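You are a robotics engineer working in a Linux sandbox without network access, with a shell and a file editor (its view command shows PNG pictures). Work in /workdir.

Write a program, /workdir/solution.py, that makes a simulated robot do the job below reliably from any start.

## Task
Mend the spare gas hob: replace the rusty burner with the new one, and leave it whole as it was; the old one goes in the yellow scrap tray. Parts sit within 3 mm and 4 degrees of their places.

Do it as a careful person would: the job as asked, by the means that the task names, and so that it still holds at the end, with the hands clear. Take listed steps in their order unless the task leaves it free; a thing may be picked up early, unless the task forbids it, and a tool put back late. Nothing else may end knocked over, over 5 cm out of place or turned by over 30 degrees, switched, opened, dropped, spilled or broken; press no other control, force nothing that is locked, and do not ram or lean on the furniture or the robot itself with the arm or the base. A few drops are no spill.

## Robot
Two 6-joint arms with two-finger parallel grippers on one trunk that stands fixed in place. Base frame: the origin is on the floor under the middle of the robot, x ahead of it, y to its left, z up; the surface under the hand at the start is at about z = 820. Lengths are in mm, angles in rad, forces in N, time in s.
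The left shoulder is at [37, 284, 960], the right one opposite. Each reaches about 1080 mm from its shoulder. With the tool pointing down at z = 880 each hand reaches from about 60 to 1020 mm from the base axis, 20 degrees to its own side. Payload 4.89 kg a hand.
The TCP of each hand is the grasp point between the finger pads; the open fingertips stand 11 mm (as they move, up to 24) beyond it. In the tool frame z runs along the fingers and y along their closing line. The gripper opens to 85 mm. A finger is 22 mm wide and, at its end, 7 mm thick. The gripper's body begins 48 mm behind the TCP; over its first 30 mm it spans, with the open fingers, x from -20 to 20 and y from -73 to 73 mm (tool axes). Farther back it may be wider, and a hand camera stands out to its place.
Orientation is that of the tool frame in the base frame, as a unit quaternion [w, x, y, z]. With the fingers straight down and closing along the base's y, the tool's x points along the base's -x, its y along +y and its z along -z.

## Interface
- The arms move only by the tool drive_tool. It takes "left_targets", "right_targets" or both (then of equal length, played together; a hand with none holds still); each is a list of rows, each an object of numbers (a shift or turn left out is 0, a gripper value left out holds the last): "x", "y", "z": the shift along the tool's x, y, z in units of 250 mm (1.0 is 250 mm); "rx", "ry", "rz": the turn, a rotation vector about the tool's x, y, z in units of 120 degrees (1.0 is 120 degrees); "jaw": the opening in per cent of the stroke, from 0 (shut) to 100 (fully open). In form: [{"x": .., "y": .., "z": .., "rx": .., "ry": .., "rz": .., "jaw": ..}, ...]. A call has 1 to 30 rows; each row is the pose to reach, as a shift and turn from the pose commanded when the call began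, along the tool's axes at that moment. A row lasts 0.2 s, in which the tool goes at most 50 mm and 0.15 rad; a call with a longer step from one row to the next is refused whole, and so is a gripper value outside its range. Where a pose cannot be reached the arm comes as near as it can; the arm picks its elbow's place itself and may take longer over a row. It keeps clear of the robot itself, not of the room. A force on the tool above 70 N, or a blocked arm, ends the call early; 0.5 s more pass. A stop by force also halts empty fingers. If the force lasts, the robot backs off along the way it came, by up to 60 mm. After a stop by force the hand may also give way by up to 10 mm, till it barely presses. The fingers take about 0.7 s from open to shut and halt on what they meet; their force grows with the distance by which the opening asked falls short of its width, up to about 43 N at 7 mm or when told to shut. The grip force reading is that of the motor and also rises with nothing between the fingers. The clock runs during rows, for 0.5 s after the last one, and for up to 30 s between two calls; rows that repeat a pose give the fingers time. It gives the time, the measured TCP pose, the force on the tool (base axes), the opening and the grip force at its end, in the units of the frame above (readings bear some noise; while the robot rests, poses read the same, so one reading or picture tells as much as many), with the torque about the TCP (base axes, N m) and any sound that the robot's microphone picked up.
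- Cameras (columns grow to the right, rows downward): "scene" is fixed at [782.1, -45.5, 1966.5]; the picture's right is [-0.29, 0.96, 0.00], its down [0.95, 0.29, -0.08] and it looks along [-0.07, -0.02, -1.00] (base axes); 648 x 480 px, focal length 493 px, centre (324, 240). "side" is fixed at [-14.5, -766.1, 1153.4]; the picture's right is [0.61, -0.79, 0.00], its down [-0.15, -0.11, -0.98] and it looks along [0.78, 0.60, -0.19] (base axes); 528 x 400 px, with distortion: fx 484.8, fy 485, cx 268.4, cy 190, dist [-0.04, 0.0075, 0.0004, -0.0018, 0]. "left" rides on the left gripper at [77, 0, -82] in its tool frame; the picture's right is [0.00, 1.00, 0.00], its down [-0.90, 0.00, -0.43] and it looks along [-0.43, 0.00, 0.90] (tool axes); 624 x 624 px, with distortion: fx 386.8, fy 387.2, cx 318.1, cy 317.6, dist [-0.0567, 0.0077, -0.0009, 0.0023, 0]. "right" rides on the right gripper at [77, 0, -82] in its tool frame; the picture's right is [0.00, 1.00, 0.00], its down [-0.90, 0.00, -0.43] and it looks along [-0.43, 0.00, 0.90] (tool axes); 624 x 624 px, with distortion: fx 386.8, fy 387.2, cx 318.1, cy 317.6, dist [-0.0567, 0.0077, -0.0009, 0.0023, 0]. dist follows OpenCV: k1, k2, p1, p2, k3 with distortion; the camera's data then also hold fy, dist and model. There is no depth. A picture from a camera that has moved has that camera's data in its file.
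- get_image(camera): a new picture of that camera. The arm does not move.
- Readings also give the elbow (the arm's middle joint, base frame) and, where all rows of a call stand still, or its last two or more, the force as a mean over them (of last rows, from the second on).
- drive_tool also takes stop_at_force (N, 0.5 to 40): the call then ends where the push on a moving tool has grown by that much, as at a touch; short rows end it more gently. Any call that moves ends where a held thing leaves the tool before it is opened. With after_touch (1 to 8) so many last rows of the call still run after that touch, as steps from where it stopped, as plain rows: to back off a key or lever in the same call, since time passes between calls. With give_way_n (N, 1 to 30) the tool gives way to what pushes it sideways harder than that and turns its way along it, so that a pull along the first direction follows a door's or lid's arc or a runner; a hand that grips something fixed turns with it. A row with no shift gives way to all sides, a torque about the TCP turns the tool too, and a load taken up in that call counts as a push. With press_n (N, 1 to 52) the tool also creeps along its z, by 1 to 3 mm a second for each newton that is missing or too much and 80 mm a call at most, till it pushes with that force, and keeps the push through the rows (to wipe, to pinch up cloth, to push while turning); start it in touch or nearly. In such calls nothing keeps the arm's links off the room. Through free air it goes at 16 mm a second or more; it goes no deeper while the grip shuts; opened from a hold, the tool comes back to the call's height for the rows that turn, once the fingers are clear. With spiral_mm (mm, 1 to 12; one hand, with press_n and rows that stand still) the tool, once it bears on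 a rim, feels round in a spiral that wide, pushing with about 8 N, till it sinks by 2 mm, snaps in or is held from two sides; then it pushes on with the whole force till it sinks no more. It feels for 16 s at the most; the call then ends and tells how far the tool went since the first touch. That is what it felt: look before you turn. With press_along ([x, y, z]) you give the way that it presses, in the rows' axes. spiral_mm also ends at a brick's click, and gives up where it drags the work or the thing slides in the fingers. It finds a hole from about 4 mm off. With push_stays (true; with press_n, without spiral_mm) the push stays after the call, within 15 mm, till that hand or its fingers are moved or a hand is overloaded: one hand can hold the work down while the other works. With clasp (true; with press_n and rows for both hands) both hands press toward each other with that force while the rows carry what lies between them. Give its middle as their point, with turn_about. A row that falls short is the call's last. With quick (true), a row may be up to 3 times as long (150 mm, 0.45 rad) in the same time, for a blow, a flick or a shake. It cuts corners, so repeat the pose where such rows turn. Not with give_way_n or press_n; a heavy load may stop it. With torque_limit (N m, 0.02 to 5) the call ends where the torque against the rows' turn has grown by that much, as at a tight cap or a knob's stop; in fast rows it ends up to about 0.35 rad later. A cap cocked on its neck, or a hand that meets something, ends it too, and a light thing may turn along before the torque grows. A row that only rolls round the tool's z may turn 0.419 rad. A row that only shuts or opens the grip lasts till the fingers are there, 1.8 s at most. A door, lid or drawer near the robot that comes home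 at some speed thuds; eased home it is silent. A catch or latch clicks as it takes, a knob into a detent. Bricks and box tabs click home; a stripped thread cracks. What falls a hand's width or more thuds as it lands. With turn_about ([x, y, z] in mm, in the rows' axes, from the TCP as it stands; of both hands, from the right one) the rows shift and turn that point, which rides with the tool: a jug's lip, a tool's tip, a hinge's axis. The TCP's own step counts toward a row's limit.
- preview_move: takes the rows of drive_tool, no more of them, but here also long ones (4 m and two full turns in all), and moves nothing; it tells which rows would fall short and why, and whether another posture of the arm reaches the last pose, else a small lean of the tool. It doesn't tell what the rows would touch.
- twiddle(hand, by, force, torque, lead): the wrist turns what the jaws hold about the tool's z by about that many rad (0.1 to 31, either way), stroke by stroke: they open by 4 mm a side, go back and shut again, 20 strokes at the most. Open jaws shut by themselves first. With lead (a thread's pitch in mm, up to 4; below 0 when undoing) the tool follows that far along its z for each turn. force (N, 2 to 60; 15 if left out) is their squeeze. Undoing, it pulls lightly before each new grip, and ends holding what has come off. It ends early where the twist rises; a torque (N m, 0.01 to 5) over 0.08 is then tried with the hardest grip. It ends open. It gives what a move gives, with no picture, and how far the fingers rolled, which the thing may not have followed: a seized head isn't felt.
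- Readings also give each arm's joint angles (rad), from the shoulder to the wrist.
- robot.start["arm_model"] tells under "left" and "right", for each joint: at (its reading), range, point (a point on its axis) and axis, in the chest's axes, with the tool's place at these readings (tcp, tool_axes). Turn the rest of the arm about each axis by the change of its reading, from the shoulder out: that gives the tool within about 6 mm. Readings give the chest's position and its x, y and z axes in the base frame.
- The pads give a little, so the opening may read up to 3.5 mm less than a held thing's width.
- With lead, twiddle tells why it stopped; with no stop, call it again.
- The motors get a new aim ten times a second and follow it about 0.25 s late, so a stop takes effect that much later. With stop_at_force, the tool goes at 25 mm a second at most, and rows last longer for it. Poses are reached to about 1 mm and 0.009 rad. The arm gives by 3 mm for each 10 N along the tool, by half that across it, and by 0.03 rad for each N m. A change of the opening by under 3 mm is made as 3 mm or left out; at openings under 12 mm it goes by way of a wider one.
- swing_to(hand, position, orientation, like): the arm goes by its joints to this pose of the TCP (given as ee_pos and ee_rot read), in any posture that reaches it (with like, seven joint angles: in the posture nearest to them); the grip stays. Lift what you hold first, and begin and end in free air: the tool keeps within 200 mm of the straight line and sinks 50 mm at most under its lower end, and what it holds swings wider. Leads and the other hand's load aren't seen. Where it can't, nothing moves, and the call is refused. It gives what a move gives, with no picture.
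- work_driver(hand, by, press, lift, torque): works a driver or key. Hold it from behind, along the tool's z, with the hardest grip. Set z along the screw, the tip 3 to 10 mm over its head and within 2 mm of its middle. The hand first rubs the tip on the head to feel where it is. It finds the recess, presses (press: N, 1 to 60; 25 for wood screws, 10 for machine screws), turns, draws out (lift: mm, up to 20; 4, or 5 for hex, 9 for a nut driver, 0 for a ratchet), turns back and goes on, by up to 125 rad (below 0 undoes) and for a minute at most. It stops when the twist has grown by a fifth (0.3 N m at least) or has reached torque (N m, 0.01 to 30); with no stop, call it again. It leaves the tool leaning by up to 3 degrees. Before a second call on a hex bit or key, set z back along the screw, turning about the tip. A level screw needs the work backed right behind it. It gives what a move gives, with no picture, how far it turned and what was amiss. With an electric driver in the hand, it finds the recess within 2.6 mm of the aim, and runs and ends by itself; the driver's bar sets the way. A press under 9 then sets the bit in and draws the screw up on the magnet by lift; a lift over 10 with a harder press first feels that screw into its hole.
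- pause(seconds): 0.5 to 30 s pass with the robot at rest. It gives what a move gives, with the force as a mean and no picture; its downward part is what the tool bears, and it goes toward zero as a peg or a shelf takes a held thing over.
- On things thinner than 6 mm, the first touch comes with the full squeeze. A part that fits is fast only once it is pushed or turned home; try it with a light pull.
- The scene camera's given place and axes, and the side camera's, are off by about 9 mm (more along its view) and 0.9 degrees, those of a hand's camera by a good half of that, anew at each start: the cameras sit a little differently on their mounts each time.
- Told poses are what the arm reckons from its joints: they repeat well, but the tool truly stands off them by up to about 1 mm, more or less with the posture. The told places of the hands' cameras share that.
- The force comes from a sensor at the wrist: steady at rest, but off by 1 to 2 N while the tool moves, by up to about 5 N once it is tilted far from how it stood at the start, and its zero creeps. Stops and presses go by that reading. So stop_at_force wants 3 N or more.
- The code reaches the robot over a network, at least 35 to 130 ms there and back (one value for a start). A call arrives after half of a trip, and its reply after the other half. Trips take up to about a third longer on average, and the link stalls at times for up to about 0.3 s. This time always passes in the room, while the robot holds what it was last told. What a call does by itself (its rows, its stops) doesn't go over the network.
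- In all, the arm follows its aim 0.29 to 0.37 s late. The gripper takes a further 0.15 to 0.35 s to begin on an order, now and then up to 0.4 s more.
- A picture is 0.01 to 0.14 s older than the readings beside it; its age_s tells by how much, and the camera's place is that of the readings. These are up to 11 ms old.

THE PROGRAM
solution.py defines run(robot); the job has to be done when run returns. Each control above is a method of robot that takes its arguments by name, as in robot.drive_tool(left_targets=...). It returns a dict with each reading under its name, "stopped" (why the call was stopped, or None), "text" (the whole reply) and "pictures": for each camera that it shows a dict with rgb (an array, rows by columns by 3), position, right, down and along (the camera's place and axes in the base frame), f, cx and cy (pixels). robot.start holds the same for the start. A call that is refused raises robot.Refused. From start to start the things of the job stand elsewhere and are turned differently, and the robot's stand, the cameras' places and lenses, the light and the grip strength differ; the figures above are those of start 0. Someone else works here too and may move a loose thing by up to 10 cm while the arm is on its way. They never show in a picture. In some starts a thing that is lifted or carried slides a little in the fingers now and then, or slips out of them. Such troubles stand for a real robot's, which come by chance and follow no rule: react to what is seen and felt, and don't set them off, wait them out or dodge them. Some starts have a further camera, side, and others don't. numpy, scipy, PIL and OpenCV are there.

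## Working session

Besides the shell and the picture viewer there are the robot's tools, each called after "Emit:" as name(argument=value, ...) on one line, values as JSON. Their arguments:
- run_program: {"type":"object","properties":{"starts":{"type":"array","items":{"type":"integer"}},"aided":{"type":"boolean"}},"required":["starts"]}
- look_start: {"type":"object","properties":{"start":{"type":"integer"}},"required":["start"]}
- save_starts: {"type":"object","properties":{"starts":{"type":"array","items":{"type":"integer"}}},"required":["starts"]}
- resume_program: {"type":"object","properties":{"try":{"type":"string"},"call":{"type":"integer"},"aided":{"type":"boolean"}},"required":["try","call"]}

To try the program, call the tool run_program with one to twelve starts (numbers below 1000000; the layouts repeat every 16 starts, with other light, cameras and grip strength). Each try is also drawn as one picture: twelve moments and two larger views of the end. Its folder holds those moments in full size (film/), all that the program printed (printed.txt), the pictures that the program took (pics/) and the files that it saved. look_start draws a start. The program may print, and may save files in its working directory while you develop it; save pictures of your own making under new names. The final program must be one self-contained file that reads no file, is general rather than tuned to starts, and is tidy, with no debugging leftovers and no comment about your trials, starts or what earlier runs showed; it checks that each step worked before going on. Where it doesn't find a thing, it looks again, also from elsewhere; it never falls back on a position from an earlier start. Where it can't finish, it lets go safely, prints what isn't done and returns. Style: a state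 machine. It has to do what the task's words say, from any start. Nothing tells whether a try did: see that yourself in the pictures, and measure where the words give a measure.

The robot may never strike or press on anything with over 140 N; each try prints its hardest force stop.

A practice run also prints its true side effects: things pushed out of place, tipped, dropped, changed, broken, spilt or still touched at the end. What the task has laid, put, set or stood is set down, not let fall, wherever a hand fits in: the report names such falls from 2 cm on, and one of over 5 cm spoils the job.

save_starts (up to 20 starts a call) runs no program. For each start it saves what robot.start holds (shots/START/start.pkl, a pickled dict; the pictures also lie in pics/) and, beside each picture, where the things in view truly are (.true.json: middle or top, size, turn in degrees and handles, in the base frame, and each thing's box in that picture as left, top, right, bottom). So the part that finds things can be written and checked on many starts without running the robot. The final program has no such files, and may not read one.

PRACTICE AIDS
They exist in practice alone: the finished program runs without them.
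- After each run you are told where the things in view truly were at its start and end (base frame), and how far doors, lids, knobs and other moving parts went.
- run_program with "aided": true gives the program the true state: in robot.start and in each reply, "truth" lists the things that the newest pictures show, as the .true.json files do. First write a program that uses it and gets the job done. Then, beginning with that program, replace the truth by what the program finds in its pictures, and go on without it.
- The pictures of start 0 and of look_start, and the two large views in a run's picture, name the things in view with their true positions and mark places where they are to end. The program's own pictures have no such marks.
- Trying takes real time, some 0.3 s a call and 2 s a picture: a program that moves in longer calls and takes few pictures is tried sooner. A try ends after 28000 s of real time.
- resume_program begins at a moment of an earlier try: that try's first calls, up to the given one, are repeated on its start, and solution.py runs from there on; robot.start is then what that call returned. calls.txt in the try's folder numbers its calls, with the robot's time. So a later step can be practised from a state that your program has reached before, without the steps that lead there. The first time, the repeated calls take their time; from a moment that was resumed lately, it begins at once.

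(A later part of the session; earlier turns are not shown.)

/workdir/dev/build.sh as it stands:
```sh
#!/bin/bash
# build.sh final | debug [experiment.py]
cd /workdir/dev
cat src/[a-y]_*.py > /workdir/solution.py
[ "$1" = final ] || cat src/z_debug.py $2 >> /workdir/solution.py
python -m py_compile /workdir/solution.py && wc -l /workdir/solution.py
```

```bash
cd /workdir/dev; sed -n 315,331p src/a_geometry.py; sed -n 1,185p src/b_vision.py
```

```text
                    ((-19.5, 0, -80), (19.5, 40, -50)), *np.linspace(knuckle, root, 4)])
    return np.sort(np.stack([one, one * (1, -1, 1)], 1).reshape(-1, 2, 3), axis=1)


@lru_cache(maxsize=None)
def hand_points(width):
    """Balls (centres, radii) that cover the hand with its camera and wrist, with some room to spare."""
    balls = [(0, 0, -112, 46), (0, 0, -150, 48), (0, 0, -195, 52), (0, 0, -245, 68), (0, 32, -95, 32), (0, -32, -95, 32),
             (45, 0, -112, 26), (84, 14, -96, 28), (84, -14, -96, 28)]
    for index, (low, high) in enumerate(finger_boxes(width)):
        step, spare = (5, 0) if index < 4 else (15, 4)
        points = grid(*[np.linspace(a, b, math.ceil((b - a) / step) + 1) for a, b in zip(low, high)])
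        on_edge = (np.isclose(points, low) | np.isclose(points, high)).sum(1) >= 2
        balls += [(*point, spare) for point in points[on_edge]]
    balls = np.array(balls, float)
    return balls[:, :3], balls[:, 3]


# ------------------------------------------------------------------------- pictures

# Per colour, the bounds of log(red / green), of log(green / blue) and of the
# brightness (1 is white), each as (lowest, highest).
COLOURS = {
    "red": ((0.55, 3.0), (-0.25, 0.45), (0.05, 1.0)),
    "gold": ((0.08, 0.42), (0.6, 3.0), (0.08, 1.0)),
    "yellow": ((0.02, 0.33), (0.6, 3.0), (0.15, 1.0)),
    "beech": ((0.15, 0.45), (0.3, 0.9), (0.2, 1.0)),
    "rust": ((0.35, 0.85), (0.25, 0.8), (0.05, 0.7)),
    "slate": ((-0.2, 0.05), (-0.25, 0.02), (0.05, 0.55)),
    "iron": ((-0.1, 0.1), (-0.12, 0.1), (0.0, 0.36)),
    "steel": ((-0.07, 0.07), (-0.07, 0.08), (0.3, 1.0)),
    "paper": ((-0.06, 0.1), (-0.04, 0.18), (0.3, 1.0)),
}


@dataclass
class Camera:
    """What has been learnt about a camera: how it really sits on its mount, and its colour cast."""
    name: str
    mount: np.ndarray = field(default_factory=pose)
    cast: np.ndarray = field(default_factory=lambda: np.zeros(2))


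def sample(image, pixels):
    pixels = np.asarray(pixels, np.float32)
    found = cv2.remap(image, pixels.reshape(len(pixels), -1, 2), None, cv2.INTER_LINEAR)
    return found.reshape(pixels.shape[:-1] + image.shape[2:])


class View:
    """One picture, freed of distortion. For a hand's camera, `tool` and `width` tell where the fingers are."""

    def __init__(self, camera, picture, tool=None, width=None):
        self.camera, self.tool, self.width = camera, tool, width
        self.focal = np.array([picture["f"], picture.get("fy") or picture["f"]], np.float32)
        self.centre = np.array([picture["cx"], picture["cy"]], np.float32)
        self.rgb = np.ascontiguousarray(picture["rgb"], np.uint8)
        self.valid = np.ones(self.rgb.shape[:2], np.uint8)
        if picture.get("dist") is not None:
            lens = np.array([[self.focal[0], 0, self.centre[0]], [0, self.focal[1], self.centre[1]], [0, 0, 1]], float)
            maps = cv2.initUndistortRectifyMap(lens, np.array(picture["dist"], float), None, lens,
                                               self.valid.shape[::-1], cv2.CV_32FC1)
            self.rgb = cv2.remap(self.rgb, *maps, cv2.INTER_CUBIC, borderMode=cv2.BORDER_REPLICATE)
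            self.valid = cv2.remap(self.valid, *maps, cv2.INTER_NEAREST)
        axes = np.array([picture[key] for key in ("right", "down", "along")], float).T
        self.told = pose(picture["position"], np.degrees(Rotation.from_matrix(axes).as_rotvec()))
        self.maps = {}

    @property
    def pose(self):
        return self.told @ self.camera.mount

    def pixels(self, points):
        """Where points, given in the camera's frame, appear."""
        return points[..., :2] / np.maximum(points[..., 2:], 5) * self.focal + self.centre

    def cached(self, key, make):
        key = (key, self.camera.mount.tobytes(), self.camera.cast.tobytes())
        if key not in self.maps:
            self.maps[key] = make()
        return self.maps[key]

    def unmasked(self):
        """1 where the picture shows something other than the hand's own fingers."""
        def make():
            mask = self.valid.copy()
            for low, high in finger_boxes(self.width) if self.tool is not None else ():
                corners = self.pixels(apply(inv(self.pose) @ self.tool, grid(*zip(low, high))))
                cv2.fillConvexPoly(mask, cv2.convexHull(corners.astype(np.int32)), 0)
            return cv2.erode(mask, np.ones((9, 9), np.uint8), borderValue=0).astype(np.float32)
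        return self.cached("mask", make)

    @cached_property
    def tensor(self):
        """The colour gradient's tensor (xx, xy, yy), in units of the picture's grain."""
        image = cv2.GaussianBlur(np.sqrt(self.rgb.astype(np.float32) + 4), (0, 0), 0.8)
        across, down = cv2.Sobel(image, -1, 1, 0) / 8, cv2.Sobel(image, -1, 0, 1) / 8
        tensor = np.stack([(across * across).sum(-1), (across * down).sum(-1), (down * down).sum(-1)], -1)
        return tensor / np.float32(0.006 + 4 * np.median(tensor[..., 0] + tensor[..., 2]))

    @cached_property
    def ridges(self):
        """Thin edges, as the cosine and sine of twice their normal's angle, weighted by their contrast."""
        xx, xy, yy = np.moveaxis(self.tensor, -1, 0)
        angle, energy = np.arctan2(2 * xy, xx - yy) / 2, xx + yy
        normal = np.stack([np.cos(angle), np.sin(angle)], -1)
        here = np.moveaxis(np.indices(energy.shape)[::-1], 0, -1)
        crest = (energy >= sample(energy, here + normal)) & (energy > sample(energy, here - normal))
        return np.stack([xx - yy, 2 * xy], -1) * (crest * energy / (energy + 1) ** 2)[..., None]

    def flow(self, blur):
        """The edges spread over about `blur` pixels."""
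        blur = 1.3 ** round(math.log(max(blur, 0.8), 1.3))

        def make():
            spread = cv2.GaussianBlur(self.ridges * self.unmasked()[..., None], (0, 0), blur) * 2.5 * blur
            return spread / np.sqrt(1 + (spread ** 2).sum(-1, keepdims=True))
        return self.cached(blur, make)

    @cached_property
    def hues(self):
        image = cv2.GaussianBlur(self.rgb.astype(np.float32), (0, 0), 1.2)
        return np.dstack([-np.diff(np.log(image + 3), axis=-1), image.max(-1) / 255])

    def likeness(self, colour):
        """How well each pixel has this colour, from 0 to 1."""
        def make():
            low, high = np.transpose(COLOURS[colour])
            hues = self.hues - (*self.camera.cast, 0)
            beyond = np.maximum(np.maximum(low - hues, hues - high), 0) / 0.05
            return (np.exp(-(beyond ** 2).sum(-1)) * self.unmasked()).astype(np.float32)
        return self.cached(colour, make)

    def project_edges(self, local, edges):
        """The pixels and image normals of edges whose shape has the pose `local` in the camera's frame."""
        at = self.pixels(apply(local, edges[..., 0, :]))
        along = unit(self.pixels(apply(local, edges[..., 0, :] + 0.5 * edges[..., 1, :])) - at)
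        return at, np.stack([along[..., 1], -along[..., 0]], -1)

    def edge_match(self, local, edges, blur):
        """For a stack of poses in the camera's frame, how well the edges agree, give or take `blur` mm."""
        at, normal = self.project_edges(local, edges)
        flow = sample(self.flow(blur * self.focal[0] / norm(position(local).mean(0))), at)
        u, v = normal[..., 0], normal[..., 1]
        return (flow[..., 0] * (u * u - v * v) + flow[..., 1] * 2 * u * v).mean(1)

    def nearest_edges(self, at, normal, reach):
        """For each pixel, the offset along its normal to the best edge within reach, and that edge's weight."""
        offsets = np.arange(-reach - 0.25, reach + 0.3, 0.25)
        xx, xy, yy = np.moveaxis(sample(self.tensor, at[:, None] + offsets[:, None] * normal[:, None]), -1, 0)
        u, v = normal[:, :1], normal[:, 1:]
        across = np.maximum(xx * u * u + 2 * xy * u * v + yy * v * v, 0)
        smooth = cv2.GaussianBlur(np.sqrt(across), (9, 1), 2, borderType=cv2.BORDER_REPLICATE)
        crest = (smooth > np.roll(smooth, 1, 1)) & (smooth >= np.roll(smooth, -1, 1)) & (np.abs(offsets) <= reach)
        weight = crest * across / (across + 1 + 4 * (xx + yy - across))
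        best = (weight * across ** 0.15 * np.exp(-(offsets / reach) ** 2)).argmax(1)
        return offsets[best], weight[np.arange(len(at)), best]


# ------------------------------------------------------------------------ the world

@dataclass(eq=False)
class Body:
    name: str
    shape: Shape
    pose: np.ndarray = None
    seat_turn: float = 0.0

    def distance(self, points):
        result = norm(points - position(self.pose), axis=-1) - self.shape.radius
        near = result < 100
        result[near] = self.shape.distance(apply(inv(self.pose), points[near]))
        return result


class Relief:
    """A map of the heights of all that stands on the worktop."""
    CELL, LOW, SIZE = 3.0, np.array([200.0, -1200.0]), (400, 800)

    def __init__(self, world, skip=()):
        self.heights = np.full(self.SIZE, world.table, np.float32)
        for body in world.others(skip):
            skin = apply(body.pose, body.shape.skin)
            np.maximum.at(self.heights, self.cells(skin), skin[:, 2])
        self.heights = cv2.morphologyEx(self.heights, cv2.MORPH_CLOSE, np.ones((3, 3), np.uint8))

    def cells(self, points):
        index = np.clip(((points[..., :2] - self.LOW) / self.CELL).astype(int), 0, np.subtract(self.SIZE, 1))
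        return index[..., 0], index[..., 1]

    def rest(self, shape, poses, detail=200):
        """A stack of poses, each let down or lifted till the shape touches what is under it."""
        rises = []
        for some in np.array_split(poses, 1 + len(poses) * detail // 1000000):
            skin = apply(some, shape.skin[:detail])
            rises.append((self.heights[self.cells(skin)] - skin[..., 2]).max(-1))
        return shifted(Z, np.concatenate(rises)) @ poses


class World:
    """Where the things of the job are believed to be; a thing not yet found has no pose."""
```

```bash
cd /workdir/dev; cat src/c_arm.py
```

```text
# -------------------------------------------------------------------------- the arms

DOWN = turned(Y, 180)
BACK = shifted(Z, -36)      # from a grasp to where the fingers are clear of the part
HAND_CAMERA = np.array([77.0, 0, -82])
FULLY_OPEN = 85.0


class Mishap(Exception):
    """A step didn't go as planned; what it dealt with has to be looked at anew."""


class Arm:
    """One arm with its hand and camera. All moves are given as poses of the TCP in the base frame."""
    REACH, WRIST, OFFSET, LINK = 807, 242.1, 134, 100

    def __init__(self, robot, side):
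        self.robot, self.side = robot, side
        self.sign = 1 if side == "left" else -1
        self.base = np.add(robot.start["chest position"], robot.start["arm_model"][side]["point"][0])
        self.home = pose((440, 400 * self.sign, 1130)) @ DOWN
        self.camera = Camera(side)
        self.read(robot.start)

    def read(self, reply):
        w, x, y, z = reply[f"{self.side}_ee_rot"]
        self.tool = pose(reply[f"{self.side}_ee_pos"], np.degrees(Rotation.from_quat([x, y, z, w]).as_rotvec()))
        self.width = float(np.clip(reply[f"{self.side}_grip_width"], 0, FULLY_OPEN))
        return reply

    def picture(self):
        self.wait(0.5)
        return View(self.camera, self.robot.get_image(camera=self.side)["pictures"][self.side], self.tool, self.width)

    def wait(self, seconds):
        self.read(self.robot.pause(seconds=seconds))

    def posture(self, tools):
        """For each pose the angles (azimuth, lean away, lean aside, roll), and the arm's outer joint."""
        wrist = position(tools) - self.WRIST * tools[..., :3, 2]
        x, y, _ = (wrist - self.base).T
        out = np.maximum(np.hypot(x, y), self.OFFSET + 1)
        azimuth = np.degrees(np.arctan2(y, x) + self.sign * np.arcsin(self.OFFSET / out))
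        local = turned(Z, -azimuth) @ tools @ DOWN
        angles = np.stack([azimuth, -np.degrees(np.arctan2(local[:, 0, 2], local[:, 2, 2])),
                           -np.degrees(np.arcsin(np.clip(local[:, 1, 2], -1, 1))),
                           np.degrees(np.arctan2(local[:, 1, 0], local[:, 1, 1]))], -1)
        joint = wrist - self.LINK * (turned(Z, azimuth) @ turned(Y, -angles[:, 1]))[:, :3, 0]
        return angles, joint

    @staticmethod
    def oriented(angles):
        azimuth, away, aside, roll = np.transpose(angles)
        return turned(Z, azimuth) @ turned(Y, -away) @ turned(X, aside) @ turned(Z, roll) @ DOWN

    def strain(self, tools):
        """How awkward each pose is for the arm; infinite where it can't be taken."""
        angles, joint = self.posture(tools)
        _, away, aside, roll = angles.T
        stretch = np.sqrt(np.maximum(((joint - self.base) ** 2).sum(-1) - self.OFFSET ** 2, 0))
        able = ((stretch < self.REACH) & (stretch > 230) & (np.abs(roll) < 165) & (np.abs(aside) < 62)
                & (away > -45) & (away < 72) & (joint[:, 2] > World.NOMINAL_TABLE + 65))
        return np.where(able, np.abs(roll) / 90 + np.maximum(stretch - self.REACH + 25, 0) / 25, np.inf)

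    def blend(self, start, goal, via=()):
        """Closely spaced poses from start to goal, along straight lines through the points `via`."""
        angles = self.posture(np.array([start, goal]))[0]
        corners = np.array([position(start), *via, position(goal)])
        along = np.concatenate([[0], np.cumsum(norm(np.diff(corners, axis=0), axis=1) + 1e-3)])
        share = np.linspace(0, 1, 2 + int(max(along[-1] / 10, np.abs(angles[1] - angles[0]).max() / 3)))
        points = np.stack([np.interp(share * along[-1], along, axis) for axis in corners.T], -1)
        return pose(points) @ self.oriented(angles[0] + np.outer(share, angles[1] - angles[0]))

    def drive(self, targets, jaw=None, **options):
        """Play one call's rows. Gives why the call was stopped, or None."""
        rows = []
        for step in inv(self.tool) @ np.array(targets):
            values = np.concatenate([position(step) / 250, rotation_vector(step) / 120])
            rows.append(dict(zip(("x", "y", "z", "rx", "ry", "rz"), values.tolist())))
            if jaw is not None:
                rows[-1]["jaw"] = float(np.clip(100 * jaw / FULLY_OPEN, 0, 100))
        try:
            return self.read(self.robot.drive_tool(**{f"{self.side}_targets": rows}, **options))["stopped"]
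        except self.robot.Refused as refusal:
            raise Mishap(f"a move was refused: {refusal}") from refusal

    def pace(self, path, speed):
        """The rows that run through the path's poses at a speed in mm/s, starting and ending gently."""
        path = np.concatenate([[self.tool], path])
        steps = inv(path[:-1]) @ path[1:]
        spans = np.maximum(norm(position(steps), axis=1) / (0.2 * speed),
                           norm(rotation_vector(steps), axis=1) / min(0.07 * speed, 7.5)) + 1e-6
        ends = np.cumsum(spans)
        ramp = np.array([0.5] + [1] * max(math.ceil(ends[-1]) - 1, 0) + [0.5])
        times = np.cumsum(ramp) / ramp.sum() * ends[-1]
        index = np.minimum(np.searchsorted(ends, times), len(steps) - 1)
        share = 1 - (ends[index] - times)[:, None] / spans[index, None]
        return path[index] @ pose(position(steps)[index] * share, rotation_vector(steps)[index] * share)

    def follow(self, path, speed, jaw=None):
        """Go through free air along the path."""
        rows = self.pace(path, speed)
        for some in np.array_split(rows, math.ceil(len(rows) / 28)):
            stopped = self.drive([*some, some[-1]], jaw)
            if stopped:
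                raise Mishap(stopped)
            distance, angle = difference(self.tool, some[-1])
            if distance > 10 or angle > 4:
                raise Mishap(f"the {self.side} arm fell short of a pose")

    def move(self, target, speed=100, jaw=None):
        self.follow([target], speed, jaw)

    def align(self, target):
        """Take a nearby pose as exactly as the arm can."""
        for _ in range(3):
            distance, angle = difference(self.tool, target)
            if distance > 0.55 or angle > 0.4:
                self.move(target, 50)

    def feel(self, path, force, speed):
        """Go slowly along the path. Gives whether the hand or its load touched something on the way."""
        rows = self.pace(path, speed)
        for some in np.array_split(rows, math.ceil(len(rows) / 30)):
            stopped = self.drive(some, stop_at_force=force)
            if stopped:
                if "left the tool" in stopped:
                    raise Mishap(stopped)
                return True
        return False

    def set_jaw(self, width):
        self.drive([self.tool] * 4, width)


# ------------------------------------------------------------------------- planning

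def route(world, arm, origin, goal, width, load=None, held=None):
    """A low path from above the origin to above the goal on which the hand and its load clear everything, or None."""
    skip = [load] if load else []
    cargo = apply(held, load.shape.skin[:700]) if load else None

    def lack(tools):
        missing = (6 if load else 18) - np.min([world.clearance(tools, w, skip) for w in widths], 0)
        if load:
            missing = np.maximum(missing, load.shape.gap - world.distance(apply(tools, cargo), skip).min(-1))
        return missing

    widths = {width, width if load else FULLY_OPEN}
    start, end = position(origin), position(goal)
    middle, aside = (start + end) / 2, unit(np.cross(Z, end - start))
    detours = [[]] + [[middle + side * aside] for side in (-45, 45, -100, 100)]
    detours += [[start - back * X, end - back * X] for back in (40, 120)]
    best_cost, best = np.inf, None
    for via in detours:
        path = arm.blend(origin, goal, via)
        strides = norm(np.diff(position(path), axis=0), axis=1)
        if strides.sum() >= best_cost:
            continue
        lift, low = np.zeros(len(path)), np.arange(len(path))
        while len(low) and lift.max() < 300:
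            missing = lack(shifted(Z, lift[low]) @ path[low])
            low = low[missing > 0]
            lift[low] += missing[missing > 0] + 1.5
        apart = np.abs(np.subtract.outer(*[np.arange(len(path))] * 2))
        heights = ((position(path)[:, 2] + lift) - 7 * np.maximum(apart - 2, 0)).max(1)
        path = shifted(Z, heights - position(path)[:, 2]) @ path
        cost = strides.sum() + 4 * (heights.max() - max(start[2], end[2]))
        if not len(low) and cost < best_cost and np.isfinite(arm.strain(path[1:])).all():
            best_cost, best = cost, path
    return best


def look_pose(world, arm, target, roll, lean, distance):
    """A free pose from which the hand's camera sees the target, as near to the wish as can be, or None."""
    options = grid(np.arange(-135, 136, 15), np.arange(0, 51, 5), distance + np.array([-30, 0, 40, 90]))
    azimuth = arm.posture(pose([target]) @ DOWN)[0][0, 0]
    tools = arm.oriented(np.c_[np.full(len(options), azimuth), options[:, 1], 0 * options[:, 1], options[:, 0]])
    aim = math.cos(math.radians(18)) * Z - math.sin(math.radians(18)) * X
    tools = pose(target) @ tools @ pose(-HAND_CAMERA - np.outer(options[:, 2], aim))
    cost = (np.abs(options - (roll, lean, distance)) / (15, 10, 30)).sum(1) + 0.5 * arm.strain(tools)
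    for index in np.argsort(cost)[:min(150, np.isfinite(cost).sum())]:
        if world.clearance(tools[index], FULLY_OPEN) > 24:
            return tools[index]
    return None


@dataclass
class Plan:
    """One move of a part: who takes it how, and where to."""
    cost: float
    arm: Arm
    grip: Grip
    grasp: np.ndarray       # the tool's pose in the part's frame
    depth: float            # how far the fingertips reach past the place where the part is held
    opening: float
    goal: np.ndarray        # the part's pose when it is let go


def hand_penalty(world, part, where, tool, width, opening):
    """What it costs that the hand is short of room to take or leave the part at `where`."""
    def room(tools, jaw):
        centres, radii = hand_points(round(jaw))
        points = apply(tools, centres)
        own = Body(part.name, part.shape, where).distance(points) - radii
        return own.min(), (world.distance(points, [part]) - radii).min()

    opened = min(room(tool @ shifted(Z, [0, -10, -22, -36]), opening))
    shut = min(room(shifted(Z, [0, 15, 35]) @ tool, width)[1], room(tool[None], width + 4)[0])
    if min(opened, shut) < 0.2:
        return np.inf
    return 0.6 * max(4 - opened, 0) + 0.5 * max(1.5 - shut, 0)


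def plan_move(world, arm, part, goals, shunned=()):
    """The best way for this arm to bring the part to one of the goals (pose, lean, cost), or None.

    A goal with a lean has the part let go askew, turned about the fingers' closing line.
    """
    shape = part.shape
    kinds = [(grip, lean, depth, spare, flip) for grip in shape.grips for lean in grip.leans for depth in grip.depths
             for spare in (17, 9) for flip in ((90, -90) if grip.radius else (90,))]
    grasps = np.array([pose((grip.radius, 0, grip.height - shape.seat), flip * Z) @ turned(Y, lean) @ DOWN
                       @ shifted(Z, depth - fingertip(grip.width)) for grip, lean, depth, _, flip in kinds])
    own_costs = np.array([grip.cost + 10 * (1 - depth / grip.depths[0]) + (spare < 17) for grip, _, depth, spare, _ in kinds])
    sides = shape.sides
    ends = np.array([goal @ turned(Z, side) @ turned(X, lean) for goal, lean, _ in goals for side in sides])
    stations = [part.pose @ turned(Z, sides), ends]

    def rough_cost(wheres):
        tools = (wheres[None] @ grasps[:, None]).reshape(-1, 4, 4)
        lean = 180 - tilt(tools)
        cost = np.full(len(tools), np.inf)
        fit = (lean < 72) & (np.abs(tools[:, 2, 1]) < 0.75)
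        if fit.any():
            cost[fit] = lean[fit] / 12 + arm.strain(tools[fit]) + 0.5 * arm.strain(shifted(Z, 75) @ tools[fit])
        return cost.reshape(len(grasps), -1), tools.reshape(len(grasps), -1, 4, 4)

    costs, tools = zip(*map(rough_cost, stations))
    costs[1][:] += np.repeat([cost for _, _, cost in goals], len(sides))
    for tool in shunned:
        near = norm(position(tools[0]) - position(tool), axis=-1) < 12
        costs[0][near & (np.einsum("...ij,ij", tools[0][..., :3, :3], tool[:3, :3]) > 2.85)] += 4
    twist = np.abs(wrap(np.tile(sides, len(goals)) - sides[:, None])) / 10 * (part not in (world.old, world.new))

    def pair_costs(kind):
        return own_costs[kind] + costs[0][kind][:, None] + costs[1][kind] + twist

    totals, checked = np.array([pair_costs(kind).min() for kind in range(len(kinds))]), set()
    for _ in range(5000):
        kind = totals.argmin()
        if not np.isfinite(totals[kind]):
            break
        first, last = np.unravel_index(pair_costs(kind).argmin(), twist.shape)
        grip, _, depth, spare, _ = kinds[kind]
        opening = min(max(grip.width, 8) + spare, FULLY_OPEN)
        unchecked = [(end, kind, index) for end, index in enumerate((first, last)) if (end, kind, index) not in checked]
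        if not unchecked:
            return Plan(totals[kind], arm, grip, turned(Z, sides[first]) @ grasps[kind], depth, opening,
                        ends[last] @ turned(Z, -sides[first]))
        end, _, index = unchecked[0]
        checked.add(unchecked[0])
        costs[end][kind, index] += hand_penalty(world, part, stations[end][index], tools[end][kind, index], grip.width, opening)
        totals[kind] = pair_costs(kind).min()
    return None


def free_spots(world, part, wish, count=4):
    """Upright poses (pose, cost) on the hob's top or the worktop where the part is in nothing's way."""
    shape, radius = part.shape, part.shape.half[0]
    top = inv(world.top)
    taken = np.concatenate([apply(top @ body.pose, body.shape.skin[:200])[:, 1] for body in world.others([part])])
    spots = grid(np.arange(-HOB_HALF - 9, HOB_HALF + World.ROOM_BEHIND_HOB - radius - 11, 4),
                 np.arange(taken.min() - 100, taken.max() + 100, 4), [0])
    spots = spots[norm(spots, axis=1) > shape.keep_out + 6]
    beyond_tray = np.abs(apply(inv(world.tray.pose) @ world.top, spots)) - world.tray.shape.half
    spots = spots[norm(np.maximum(beyond_tray[:, :2], 0), axis=1) > radius + 20]
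    cost = norm(spots[:, :2] - wish, axis=1) / 25
    for other in world.parts:
        if other is not part and other.pose is not None and not world.is_seated(other, 3):
            there = position(top @ other.pose) * (1, 1, 0)
            cost[norm(spots - there, axis=1) < radius + other.shape.half[0] + 28] = np.inf
    for end in [world.new.pose] * (part is not world.new) + [world.tray.pose]:
        lane = position(top @ end) * (1, 1, 0)
        off_lane = norm(spots - np.outer(np.clip(spots @ lane / (lane @ lane + 1), 0, 1), lane), axis=1)
        cost += np.maximum(radius + 35 - off_lane, 0) / 12
    relief = Relief(world, [part])
    ground = relief.heights[relief.cells(apply(world.top, spots)[:, None] + circle(shape.footing, 0, 8)[:, 0])]
    on_table = ground.max(1) < world.table + 1.5
    on_hob = (np.abs(ground - position(world.top)[2]) < 1.5).all(1)
    cost[~on_table & ~on_hob] = np.inf
    found = []
    while len(found) < count and np.isfinite(cost.min()):
        index = cost.argmin()
        spot = world.top @ pose(spots[index] + (shape.half[2] - HOB_HEIGHT * on_table[index]) * Z, part.seat_turn * Z)
        if world.distance(apply(shifted(Z, 12) @ spot, shape.skin[:600]), [part]).min() > 11:
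            found.append((spot, cost[index]))
            cost[norm(spots - spots[index], axis=1) < 70] = np.inf
        cost[norm(spots - spots[index], axis=1) < 7] = np.inf
    return found
```

```bash
cd /workdir/dev; cat src/d_job.py
```

```text
# ----------------------------------------------------------------- the state machine

class State(Enum):
    SURVEY = auto()
    CHOOSE = auto()
    APPROACH = auto()
    GRASP = auto()
    CARRY = auto()
    SET_DOWN = auto()
    CHECK = auto()
    RECOVER = auto()
    INSPECT = auto()
    GIVE_UP = auto()
    END = auto()


class Place(Enum):
    ASIDE = "out of the way"
    TRAY = "in the scrap tray"
    SEAT = "in its place on the hob"


class Impasse(Exception):
    """The job can't be finished."""


ANY_LEAN = (0, 15, 32, 50, 70, 90, 107, 130, 155, 180)
SMALL_LEAN = (0, 8, 16, 25, 35, 48)


class Job:
    MOST_MOVES, MOST_MISHAPS_IN_A_ROW = 36, 9

    def __init__(self, robot):
        self.robot, self.world = robot, World()
        self.left, self.right = Arm(robot, "left"), Arm(robot, "right")
        self.scene = Camera("scene")
        self.stack = [self.world.new, self.world.bowl, self.world.cap, self.world.support]
        self.arm = self.right
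        self.part = self.place = self.plan = None
        self.held = None        # the part's pose in the tool's frame while it is in the hand
        self.shunned = []       # grasps that have been tried since the last move that went well
        self.doubted = []       # poses of the part that the last look before a grasp didn't bear out
        self.moves, self.mishaps, self.loose_holds = Counter(), 0, 0

    def run(self):
        state = State.SURVEY
        while state is not State.END:
            try:
                state = getattr(self, state.name.lower())()
            except Mishap as mishap:
                print(f"{state.name.lower()}: {mishap}")
                self.mishaps += 1
                state = State.RECOVER if self.mishaps <= self.MOST_MISHAPS_IN_A_ROW else State.GIVE_UP
            except Impasse as impasse:
                print(f"{state.name.lower()}: {impasse}")
                state = State.GIVE_UP

    # ---- moving and looking

    def travel(self, arm, goal, jaw=FULLY_OPEN):
        """Bring an empty hand to a pose, over whatever is between; the other arm makes room."""
        if arm is not self.arm:
            self.travel(self.arm, self.arm.home)
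            self.arm = arm
        if max(difference(arm.tool, goal)) < 2 and abs(arm.width - jaw) < 2:
            return
        path = route(self.world, arm, arm.tool, goal, arm.width)
        if path is None and goal is not arm.home:
            self.travel(arm, arm.home)
            path = route(self.world, arm, arm.tool, goal, arm.width)
        if path is None:
            raise Mishap(f"the {arm.side} arm has no free way")
        if difference(arm.tool, path[0])[0] > 10:
            arm.move(path[0], 150)
        steep = difference(path[-1], goal)[0] > 6
        arm.follow(path if steep else [*path[:-1], goal], 200, jaw)
        if steep:
            arm.move(goal, 100)

    def handier(self, target):
        """The arm that gets at this point more easily."""
        def effort(arm):
            return norm(target[:2] - arm.base[:2]) - 60 * (arm is self.arm)
        return min(self.left, self.right, key=effort)

    def look(self, arm, target, distance=230, wishes=((-45, 0), (45, 15))):
        """Pictures of a point from several sides; a wish is the (roll, lean) of the hand."""
        views, roll_now = [], arm.posture(arm.tool[None])[0][0, 3]
        for roll, lean in wishes[::1 if roll_now < 0 else -1]:
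            tool = look_pose(self.world, arm, target, roll, lean, distance)
            if tool is not None:
                self.travel(arm, tool)
                views.append(arm.picture())
        return views

    def overview(self):
        """The scene camera's picture, with both arms out of its way."""
        for arm in (self.arm, self.left, self.right):
            self.travel(arm, arm.home)
        return View(self.scene, self.robot.get_image(camera="scene")["pictures"]["scene"])

    def leans(self, body):
        if body not in self.world.parts:
            return (0,)
        return SMALL_LEAN if body.shape.radius > 100 else ANY_LEAN

    def track(self, body, views):
        """Update the place of the hob or the tray from pictures that show some of it."""
        world = self.world
        if sum(len(world.edges_in_sight(body, body.pose, view)) for view in views) < 25:
            return
        where = refine(world, body, body.pose, views, FLAT / (8, 8, 1, 1, 1, 40), reaches=(10, 7, 5, 3, 2, 2))
        fit = Fit(agreement(world, body, where, views), where)
        if fit.score < FOUND:
            other = sweep(world, body, views, position(body.pose), 110)
            fit = other if other.score > max(FOUND, fit.score + 0.2) else fit
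        if body is world.hob:
            world.move_hob(fit.pose)
            world.move_hob(refine(world, body, body.pose, views, FLAT / (20, 20, 1, 1, 1, 60),
                                  riders=world.seated([self.part]), reaches=(2.5, 2, 2, 2)))
        else:
            body.pose = fit.pose

    def hints(self, body):
        """Guesses at where a thing is that isn't where it should be, from ever wider searches."""
        world = self.world
        if body.pose is not None:
            centre = position(body.pose)
            views = self.look(self.handier(centre), centre, 340)
            if views:
                yield sweep(world, body, views, centre, 125, self.leans(body))
        yield sweep(world, body, [self.overview()], (800, -100), (250, 750), self.leans(body)[:1])
        targets = grid([700, 850], np.arange(-700, 501, 200), [world.table + 40])
        for target in sorted(targets, key=lambda t: norm(t - position(self.arm.tool if body.pose is None else body.pose))):
            views = self.look(self.handier(target), target, 360)
            if views:
                yield sweep(world, body, views, target, 120, self.leans(body))

    def examine(self, body, guess, views):
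        """The best fit near a guess, in close pictures."""
        world = self.world
        if not views:
            return Fit(0, guess)
        if body not in world.parts:
            return best_fit(world, body, guess[None], views, FLAT, 6)
        self.track(world.hob, views)
        fit = best_fit(world, body, guess[None], views, FREE, 2.5)
        if fit.score < SURE or difference(fit.pose, guess)[1] > 5 or tilt(fit.pose) > 5:
            fit = max(fit, sweep(world, body, views, position(guess), 24, self.leans(body)))
        return fit

    def locate(self, body, arm=None, views=None):
        """Find a thing exactly: first where it is believed to be, then wherever it may have got to."""
        fit = Fit(0, body.pose)
        if body.pose is not None:
            centre = position(body.pose)
            views = views or self.look(arm or self.handier(centre), centre)
            fit = self.examine(body, body.pose, views)
        for count, hint in enumerate(self.hints(body) if fit.score < SURE else ()):
            if hint.score > HINT:
                body.pose, centre = hint.pose, position(hint.pose)
                closer = self.look(self.handier(centre), centre, 230, ((-25, 20), (65, 0)))
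                other = self.examine(body, hint.pose, closer)
                fit, views = (other, closer) if other > fit else (fit, views)
                body.pose = fit.pose
            if fit.score > FOUND or count >= 3 and fit.score > 1.5 * HINT:
                break
        if fit.score < 1.5 * HINT:
            raise Impasse(f"the {body.name} is nowhere to be seen")
        body.pose = fit.pose
        if body in self.world.parts and not 25 < tilt(body.pose) < 155:
            self.level(body, fit.score, views)

    def level(self, part, score, views):
        """Pictures tell a slight tilt poorly: a part lies flat on what is under it, unless they speak against that."""
        world = self.world
        axis = part.pose[:3, 2] * np.sign(part.pose[2, 2])
        slope = math.degrees(math.acos(min(axis[2], 1)))
        flat = nudged(part.pose, np.concatenate([0 * X, slope * unit(np.cross(axis, Z))]))
        central = norm(position(inv(world.top) @ flat)[:2]) < 10
        rest = world.seat(part) if central else Relief(world, [part]).rest(part.shape, flat[None], 3000)[0]
        rise = position(rest)[2] - position(flat)[2]
        if abs(rise) < 5:
            fit = best_of(world, part, [shifted(Z, rise) @ flat], views, FLAT)
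            if slope < 3.2 and abs(rise) < 2.5 or fit.score > score - (0.01 if central else 0.06):
                part.pose = fit.pose

    def watch_load(self):
        """See how the part now sits in the fingers."""
        arm, part, plan, world = self.arm, self.part, self.plan, self.world
        view = arm.picture()
        if arm.width < max(plan.grip.width - 12, 0.9):
            raise Mishap(f"the {part.name} has slipped from its hold")
        part.pose = arm.tool @ self.held
        pinch = arm.tool @ shifted(Z, fingertip(plan.grip.width) - min(plan.depth, 8))
        part.pose = held_fit(world, part, view, pinch, HELD_AT_EDGE if plan.grip.radius else HELD_ACROSS).pose
        self.held = inv(arm.tool) @ part.pose
        return view

    # ---- deciding

    def is_scrapped(self):
        world = self.world
        if world.old.pose is None or world.tray.pose is None:
            return False
        skin = apply(inv(world.tray.pose) @ world.old.pose, world.old.shape.skin)
        return (np.abs(skin[:, :2]) < world.tray.shape.half[:2]).all() and skin[:, 2].min() < -6

    def is_aside(self, part):
        world = self.world
        off_tray = world.tray.distance(apply(part.pose, part.shape.skin[:500])).min() > 5
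        steady = tilt(part.pose) < 6 or part is world.cap
        return off_tray and steady and norm(position(inv(world.top) @ part.pose)[:2]) > part.shape.keep_out

    def is_fitted(self, part):
        """Whether a part is in its place; after several tries at it, a near miss will do."""
        return self.world.is_seated(part, 1 if self.moves[part, Place.SEAT] < 3 else 1.3)

    def next_task(self):
        """The hob is stripped from the top down to the first part that is amiss, and built up from there."""
        amiss = [index for index, part in enumerate(self.stack) if not self.is_fitted(part)]
        for part in reversed(self.stack[amiss[0] + 1:] if amiss else []):
            if not self.is_aside(part):
                return part, Place.ASIDE
        if not self.is_scrapped():
            return self.world.old, Place.TRAY
        return (self.stack[amiss[0]], Place.SEAT) if amiss else (None, None)

    def spots(self, part, place):
        """Upright poses (pose, cost) in which the part would be at that place."""
        world = self.world
        if place is Place.SEAT:
            return [(world.seat(part), 0)]
        if place is Place.TRAY:
            floor = position(world.tray.pose) + (4 - world.tray.shape.half[2] + part.shape.half[2]) * Z
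            return [(pose(floor), 0)]
        tray, new, own = (position(inv(world.top) @ body.pose)[:2] for body in (world.tray, world.new, part))
        corner = np.array([-94, -94 * np.sign(tray[1])])
        if not world.is_seated(world.new, 3) and norm(new - corner) < 138:
            corner *= (1, -1)
        wishes = {world.support: (-138, tray[1] + 200 * np.sign(tray[1])), world.bowl: corner, world.cap: corner * (1, -1)}
        return free_spots(world, part, wishes.get(part, own))

    def best_plan(self, part, place, leans=(0,)):
        goals = []
        for (spot, cost), lean in itertools.product(self.spots(part, place), leans):
            rise = -apply(turned(X, lean), part.shape.skin)[:, 2].min() - part.shape.half[2] if lean else 0
            goals.append((shifted(Z, rise) @ spot, lean, cost + abs(lean) / 4))
        for _ in range(4 if goals else 0):
            plans = filter(None, [plan_move(self.world, arm, part, goals, self.shunned) for arm in (self.right, self.left)])
            plan = min(plans, key=lambda plan: plan.cost + 1.5 * (plan.arm is not self.arm), default=None)
            if plan is None:
                break
            arm, grasp = plan.arm, part.pose @ plan.grasp
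            self.shunned.append(grasp)
            way_in = route(self.world, arm, arm.home, grasp @ BACK, plan.opening)
            way_on = route(self.world, arm, grasp, plan.goal @ plan.grasp, plan.grip.width, part, inv(plan.grasp))
            if way_in is not None and way_on is not None:
                return plan
        return None

    # ---- the states

    def survey(self):
        """Find everything, and learn how the cameras sit by looking at the whole hob."""
        world = self.world
        view = self.overview()
        if world.hob.pose is None:
            fit = sweep(world, world.hob, [view], (850, 0), (300, 550))
            world.hob.pose = fit.pose
            if fit.score < HINT:
                world.hob.pose = None
                self.locate(world.hob)
            for part in (world.old, world.bowl, world.cap, world.support):
                part.pose = world.seat(part)
        balance(world, self.scene, [view])
        seen_at = best_fit(world, world.hob, world.hob.pose[None], [view], FLAT, 10).pose
        for body, least in ((world.leaflet, HINT), (world.tray, FOUND), (world.new, FOUND), (world.block, 1.5 * HINT)):
            fit = sweep(world, body, [view], position(seen_at), (230, 800))
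            body.pose = fit.pose if fit.score > least else None

        wishes = ((-75, 0), (-35, 25), (0, 0), (35, 35), (75, 10))
        for arm in (self.right, self.left):
            views = self.look(arm, position(world.top), 290, wishes)
            if len(views) < 3:
                raise Impasse(f"the {arm.side} hand can't get a look at the hob")
            if arm is self.right:
                world.move_hob(best_fit(world, world.hob, world.hob.pose[None], views, STANDING, 14).pose)
                calibrate(world, arm.camera, views, (15, 15, 1.5, 0.15, 0.15, 3))
                world.stand_hob_level()
            calibrate(world, arm.camera, views, (0.7, 0.7, 0.02, 0.01, 0.01, 0.2))
            balance(world, arm.camera, views)
            if agreement(world, world.hob, world.hob.pose, views) < SURE:
                raise Mishap("the pictures of the hob don't agree")
            if arm is self.right:
                correction = world.hob.pose @ inv(seen_at)
                self.scene.mount = inv(view.told) @ correction @ view.pose
                for body in world.others([world.hob] + world.seated()):
                    body.pose = correction @ body.pose
                found = sweep(world, world.support, views, position(world.top), 0)
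                world.support.seat_turn = heading(inv(world.top) @ found.pose)
                world.support.pose = world.seat(world.support)
        self.locate(world.new)
        if world.tray.pose is None:
            self.locate(world.tray)
        return State.CHOOSE

    def choose(self):
        world = self.world
        self.part, self.place = part, place = self.next_task()
        if part is None:
            return State.INSPECT
        if sum(self.moves.values()) >= self.MOST_MOVES:
            raise Impasse("too many moves have been made")
        if place is Place.TRAY:
            self.locate(world.tray)
        if part is world.new and not self.moves[part, place]:
            self.locate(part)
        self.plan = self.best_plan(part, place)
        if self.plan is None:
            askew = [lean for lean in (-105, -70, -55, -30, 0, 30, 55, 70, 105) if abs(lean) < max(tilt(part.pose) - 45, 1)]
            self.plan = self.best_plan(part, place, ANY_LEAN + tuple(-a for a in ANY_LEAN)) if place is Place.TRAY else None
            if self.plan is None:
                self.place, self.plan = Place.ASIDE, self.best_plan(part, Place.ASIDE, askew)
        if self.plan is None:
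            raise Mishap(f"no way is seen to take the {part.name}")
        return State.APPROACH

    def approach(self):
        """Hover over the part and see that it still lies as it did. A poor picture yields to a second good look."""
        world, part, plan = self.world, self.part, self.plan
        self.travel(plan.arm, part.pose @ plan.grasp @ BACK, plan.opening)
        view = self.arm.picture()
        self.track(world.hob, [view])
        fit = best_fit(world, part, part.pose[None], [view], FLAT if tilt(part.pose) < 1 else NEAR, 3)
        if fit.score > 1.5 * HINT and difference(fit.pose, part.pose)[0] < 6:
            part.pose = fit.pose
        elif fit.score > SURE or not any(difference(part.pose, where)[0] < 3 for where in self.doubted):
            self.doubted.append(part.pose)
            raise Mishap(f"the {part.name} isn't seen where it was")
        return State.GRASP

    def grasp(self):
        arm, part, plan = self.arm, self.part, self.plan
        target = part.pose @ plan.grasp
        arm.align(target @ shifted(Z, -22))
        if arm.feel([target], 6, 20) and difference(arm.tool, target)[0] > 2.5:
            raise Mishap(f"the fingers met something on their way to the {part.name}")
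        for back in (0, 1.2, 2.4):
            arm.align(target @ shifted(Z, -back))
            arm.set_jaw(0)
            if arm.width < plan.grip.width + 2:
                break
            arm.set_jaw(plan.opening)
        if not max(plan.grip.width - 3.6, 1.2) < arm.width < plan.grip.width + 2:
            raise Mishap(f"the fingers closed to {arm.width:.0f} mm on the {part.name}")
        if arm.width < plan.grip.firm and self.loose_holds < 2:
            self.loose_holds += 1
            self.back_off()
            part.pose = part.pose @ turned(Z, part.shape.sides[1] / 2)
            return State.CHECK
        self.loose_holds = 0
        self.held = pose(position(inv(arm.tool) @ target) * (1, 0, 1)) @ inv(plan.grasp)
        self.moves[part, self.place] += 1
        return State.CARRY

    def release_pose(self):
        """Where the tool has to be for the part to be at its goal. A part that hangs far askew is left to level itself."""
        plan = self.plan
        tool = plan.goal @ inv(self.held)
        if difference(tool, plan.goal @ plan.grasp)[1] < 16 and np.isfinite(self.arm.strain(tool[None]))[0]:
            return tool
        if self.place is Place.SEAT:
            spots = self.spots(self.part, Place.ASIDE)
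            if spots:
                self.place, plan.goal = Place.ASIDE, placed(plan.goal, position(spots[0][0]))
        return plan.goal @ plan.grasp

    def carry(self):
        """Carry the part low and in short legs, with a look at it after each. After a touch, back off and go higher."""
        arm, part = self.arm, self.part
        extra = 0
        for leg in range(20):
            path = route(self.world, arm, arm.tool, self.release_pose(), arm.width, part, self.held)
            if path is None:
                raise Mishap(f"there is no free way for the {part.name}")
            path, last = shifted(Z, extra) @ (path if len(path) < 18 else path[:13]), len(path) < 18
            if difference(arm.tool, path[0])[0] > 3 and arm.feel(path[:1], 14, 25):
                raise Mishap(f"the {part.name} is caught")
            extra = 12 if leg and arm.feel(path, 5, 25) else 0
            if extra:
                arm.move(shifted(unit(position(path[0]) - position(arm.tool)), 6) @ arm.tool, 25)
            elif leg and last:
                return State.SET_DOWN
            self.watch_load()
        raise Mishap(f"the {part.name} doesn't get to its goal")

    def set_down(self):
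        """Line the part up by sight, lower it till it touches, and let go."""
        arm, part, plan, world = self.arm, self.part, self.plan, self.world
        base = world.tray if self.place is Place.TRAY else world.hob
        shifts = [0 * X] * 2 + [1.4 * turned(Z, angle)[:3, 0] for angle in (0, 180, 90, 270, 45, 225, 135, 315)] + [0 * X]
        start = position(arm.tool)[2]
        for attempt, shift in enumerate(shifts):
            if attempt < 2:
                view, before = self.watch_load(), base.pose
                self.track(base, [view])
                if self.place is not Place.ASIDE:
                    plan.goal = base.pose @ inv(before) @ plan.goal
            target = pose(shift) @ self.release_pose()
            if norm(position(target)[:2] - position(arm.tool)[:2]) > 12:
                return State.CARRY
            arm.align(placed(target, np.append(position(target)[:2], position(arm.tool)[2])))
            arm.feel([shifted(Z, -12) @ target], 7 if self.place is Place.SEAT else 4, 10)
            if self.place is not Place.SEAT or position(arm.tool)[2] - position(target)[2] < 2.3 or attempt == len(shifts) - 1:
                break
            arm.move(shifted(Z, start - position(arm.tool)[2] if attempt == 0 else 4) @ arm.tool, 40)
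        self.let_go()
        return State.CHECK

    def let_go(self):
        self.part.pose, self.held = self.arm.tool @ self.held, None
        self.back_off()

    def back_off(self):
        self.arm.set_jaw(self.plan.opening)
        self.arm.move(self.arm.tool @ BACK, 60)

    def check(self):
        self.locate(self.part, self.arm)
        self.mishaps, self.shunned, self.doubted = 0, [], []
        return State.CHOOSE

    def lay_down(self):
        """Empty the hand: lower what it still holds till that touches, or note where it fell."""
        arm, world, part = self.arm, self.world, self.part
        arm.wait(1.5)
        if arm.width > 0.9:
            arm.feel([placed(arm.tool, np.append(position(arm.tool)[:2], world.table + 10))], 4, 15)
            self.let_go()
        else:
            part.pose = Relief(world, [part]).rest(part.shape, (arm.tool @ self.held)[None], 1000)[0]
            self.held = None

    def recover(self):
        """Get the hand free, then look again at the part and at those that it may have struck."""
        world, part = self.world, self.part
        if part is None:
            return State.SURVEY if not self.moves else State.CHOOSE
        was_carried = self.held is not None
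        if was_carried:
            self.lay_down()
        arm = self.arm
        if world.clearance(arm.tool, arm.width) < 40:
            if not was_carried and self.plan:
                arm.set_jaw(self.plan.opening)
            arm.drive(arm.pace([arm.tool @ shifted(Z, -40)], 60))
        last_seen = position(part.pose)
        self.locate(part)
        if was_carried:
            for other in world.parts + [world.tray]:
                reach = part.shape.radius + other.shape.radius + 10
                near = min(norm(position(other.pose) - spot) for spot in (last_seen, position(part.pose))) < reach
                covered = other in (world.old, world.new) and world.is_seated(other)
                if other is not part and near and not covered:
                    self.locate(other)
        return State.CHOOSE

    def inspect(self):
        """A last look at the hob and the tray."""
        world = self.world
        views = self.look(self.right, position(world.top), 230, ((-60, 20), (10, 0), (60, 20)))
        for self.part in (world.support, world.bowl, world.cap):
            self.locate(self.part, views=views)
        views = self.look(self.handier(position(world.tray.pose)), position(world.tray.pose))
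        for self.part in (world.tray, world.old):
            self.locate(self.part, views=views)
        self.part = None
        if self.next_task()[0] is not None:
            return State.CHOOSE
        self.travel(self.arm, self.arm.home)
        print("The hob is whole again with the new burner, and the rusty one is in the scrap tray.")
        return State.END

    def give_up(self):
        try:
            if self.held is not None:
                self.lay_down()
            self.travel(self.arm, self.arm.home)
        except Mishap as mishap:
            print(f"giving up: {mishap}")
        if not self.is_scrapped():
            print(f"Not done: the rusty burner isn't {Place.TRAY.value}.")
        for part in self.stack:
            if not self.is_fitted(part):
                print(f"Not done: the {part.name} isn't {Place.SEAT.value}.")
        return State.END


def run(robot):
    Job(robot).run()
```

```bash
cd /workdir/dev; ./build.sh final; grep -n "truth\|open(" /workdir/solution.py; awk 'length>120' /workdir/solution.py | wc -l; awk 'length>130' /workdir/solution.py | wc -l; which pyflakes flake8 pylint black ruff; cat src/z_debug.py; cat e2.py
```

```text
1599 /workdir/solution.py
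17
1


# ======== DEBUG (never in the final file)
import time as _time, pickle as _pickle, traceback as _tb, os as _os
np.set_printoptions(precision=1, suppress=True, linewidth=200)
_LOG = []; _TRUTH = {}; _DUMP = []; _T0 = _time.process_time(); _CLOCK = [0, 0]
_print = print
def log(*a): _LOG.append(f'[{_CLOCK[1]}|{_CLOCK[0]:.0f}s|{_time.process_time() - _T0:.0f}] ' + ' '.join(str(x) for x in a))
def print(*a): log('>>', *a); _print(f'[{_CLOCK[1]}]', *[str(x)[:110] for x in a])
class _Spy:
    def __init__(s, r): s.r = r; s.start = r.start; s.Refused = r.Refused; s.note(r.start)
    def note(s, o):
        for t in o.get('truth') or []:
            if 'centre' in t: _TRUTH[t['name'].replace('gas hob leaflet', 'leaflet').replace('spare gas', 'gas')] = dict(t, call=_CLOCK[1])
        _CLOCK[0] = o.get('clock', _CLOCK[0]); return o
    def __getattr__(s, k):
        def f(**kw):
            _CLOCK[1] += 1
            return s.note(getattr(s.r, k)(**kw))
        return f
def _vs(body):
    if body.pose is None: return f'{body.name}: None'
    t = _TRUTH.get(body.name); s = f'{body.name[:9]} {position(body.pose)} tilt {tilt(body.pose):.1f} hd {heading(body.pose):.1f}'
    if t and t['call'] > _CLOCK[1] - 12:
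        c = np.array(t['centre'], float)
        s += f" | err {position(body.pose) - c} ttilt {t.get('tilt')} tyaw {t.get('yaw', -90) + 90}"
    return s
def _wrap(cls, name, after):
    old = getattr(cls, name)
    def new(self, *a, **k):
        r = old(self, *a, **k); after(self, r, *a, **k); return r
    setattr(cls, name, new)
_oldinit = View.__init__
def _vinit(self, camera, picture, tool=None, width=None):
    _oldinit(self, camera, picture, tool, width); self.call = _CLOCK[1]
    _DUMP.append(dict(call=_CLOCK[1], cam=camera.name, tool=tool, width=width, mount=camera.mount, cast=camera.cast,
                      poses={b.name: b.pose for b in _JOB[0].world.bodies}, truth={k: v for k, v in _TRUTH.items() if v['call'] == _CLOCK[1]}))
View.__init__ = _vinit
_JOB = []
_bf = best_fit
def best_fit(world, body, seeds, views, freedom, blur):
    f = _bf(world, body, seeds, views, freedom, blur)
    log(f'     fit {body.name[:9]} n{len(seeds)} v{[v.call for v in views]} {f.score:.2f}', position(f.pose), f'tilt {tilt(f.pose):.1f}'); return f
_wrap(Job, 'locate', lambda s, r, b, *a, **k: log('  located', _vs(b)))
_wrap(Job, 'track', lambda s, r, b, v: log('    track', _vs(b), f'{agreement(s.world, b, b.pose, v):.2f}'))
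_wrap(Job, 'watch_load', lambda s, r: log('  load', _vs(s.part), 'slid', position(s.held @ s.plan.grasp), rotation_vector(s.held @ s.plan.grasp), 'w', s.arm.width, f'{agreement(s.world, s.part, s.part.pose, [r]):.2f}'))
_wrap(Arm, 'feel', lambda s, r, t, *a: log('  feel', r, position(s.tool) - position(t[-1])))
def _chosen(s, r):
    if r is State.APPROACH:
        p = s.plan; a = p.arm.posture(np.array([s.part.pose @ p.grasp, p.goal @ p.grasp]))[0]
        log(f'TASK {s.part.name} -> {s.place.name} {p.arm.side} cost {p.cost:.1f} depth {p.depth} open {p.opening} goal', position(inv(s.world.top) @ p.goal), f'tilt {tilt(p.goal):.0f} hd {heading(p.goal):.0f}', a[0].round(), a[1].round())
_wrap(Job, 'choose', _chosen)
_wrap(Job, 'approach', lambda s, r: log('  hover', _vs(s.part)))
_wrap(Job, 'grasp', lambda s, r: log('  grasped w', s.arm.width, None if s.held is None else position(s.held @ s.plan.grasp)))
def _surveyed(s, r):
    for a in (s.right, s.left): log('mount', a.side, position(a.camera.mount), rotation_vector(a.camera.mount).round(2).tolist(), a.camera.cast.round(2).tolist())
    for b in s.world.bodies[:4]: log('   ', _vs(b))
    log('seat_turn', s.world.support.seat_turn)
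_wrap(Job, 'survey', _surveyed)
def run(robot):
    job = Job(_Spy(robot)); _JOB.append(job)
    try:
        if 'EXPERIMENT' in globals(): EXPERIMENT(job)
        else: job.run()
    except Exception: log(_tb.format_exc()); _print(_tb.format_exc()[-900:])
    _print(f'moves {sum(job.moves.values())} cpu {_time.process_time() - _T0:.0f}')
    open('log.txt', 'w').write('\n'.join(_LOG) + '\n'); _pickle.dump(_DUMP, open('dump.pkl', 'wb'))
DROP_P = {'rusty burner': 0, 'new burner': 0, 'pan support': 1, 'flame cap': 1, 'drip bowl': 1}
def EXPERIMENT(job):
    """practice only: let parts go in mid-carry, to test the recovery"""
    rng = np.random.default_rng(int(abs(job.robot.start['pictures']['scene']['position'][0]) * 1000) + 1)
    done = set(); st = dict(left=None); feel = Arm.feel; carry = Job.carry
    def new_carry(self):
        key = (self.part.name, self.place)
        st['left'] = None
        if key not in done and rng.random() < DROP_P[self.part.name]:
            st['left'] = rng.uniform(0.05, 1) * norm(position(self.plan.goal @ self.plan.grasp)[:2] - position(self.arm.tool)[:2])
        done.add(key)
        try: return carry(self)
        finally: st['left'] = None
    def new_feel(arm, path, force, speed):
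        if st['left'] is not None and len(path) > 1:
            d = np.cumsum(norm(np.diff(position(np.concatenate([[arm.tool], path]))[:, :2], axis=0), axis=1))
            if d[-1] > st['left']:
                feel(arm, path[:max(1, int(np.searchsorted(d, st['left'])))], force, speed); st['left'] = None
                arm.set_jaw(min(arm.width + 14, 85)); arm.wait(0.5); arm.set_jaw(0)
                raise Mishap(f'TEST DROP {job.part.name} at {position(inv(job.world.top) @ arm.tool @ job.held).round()}')
            st['left'] -= d[-1]
        return feel(arm, path, force, speed)
    Job.carry = new_carry; Arm.feel = new_feel
    job.run()which: no pyflakes in (/usr/local/sbin:/usr/local/bin:/usr/sbin:/usr/bin:/sbin:/bin)
which: no flake8 in (/usr/local/sbin:/usr/local/bin:/usr/sbin:/usr/bin:/sbin:/bin)
which: no pylint in (/usr/local/sbin:/usr/local/bin:/usr/sbin:/usr/bin:/sbin:/bin)
which: no black in (/usr/local/sbin:/usr/local/bin:/usr/sbin:/usr/bin:/sbin:/bin)
which: no ruff in (/usr/local/sbin:/usr/local/bin:/usr/sbin:/usr/bin:/sbin:/bin)
```

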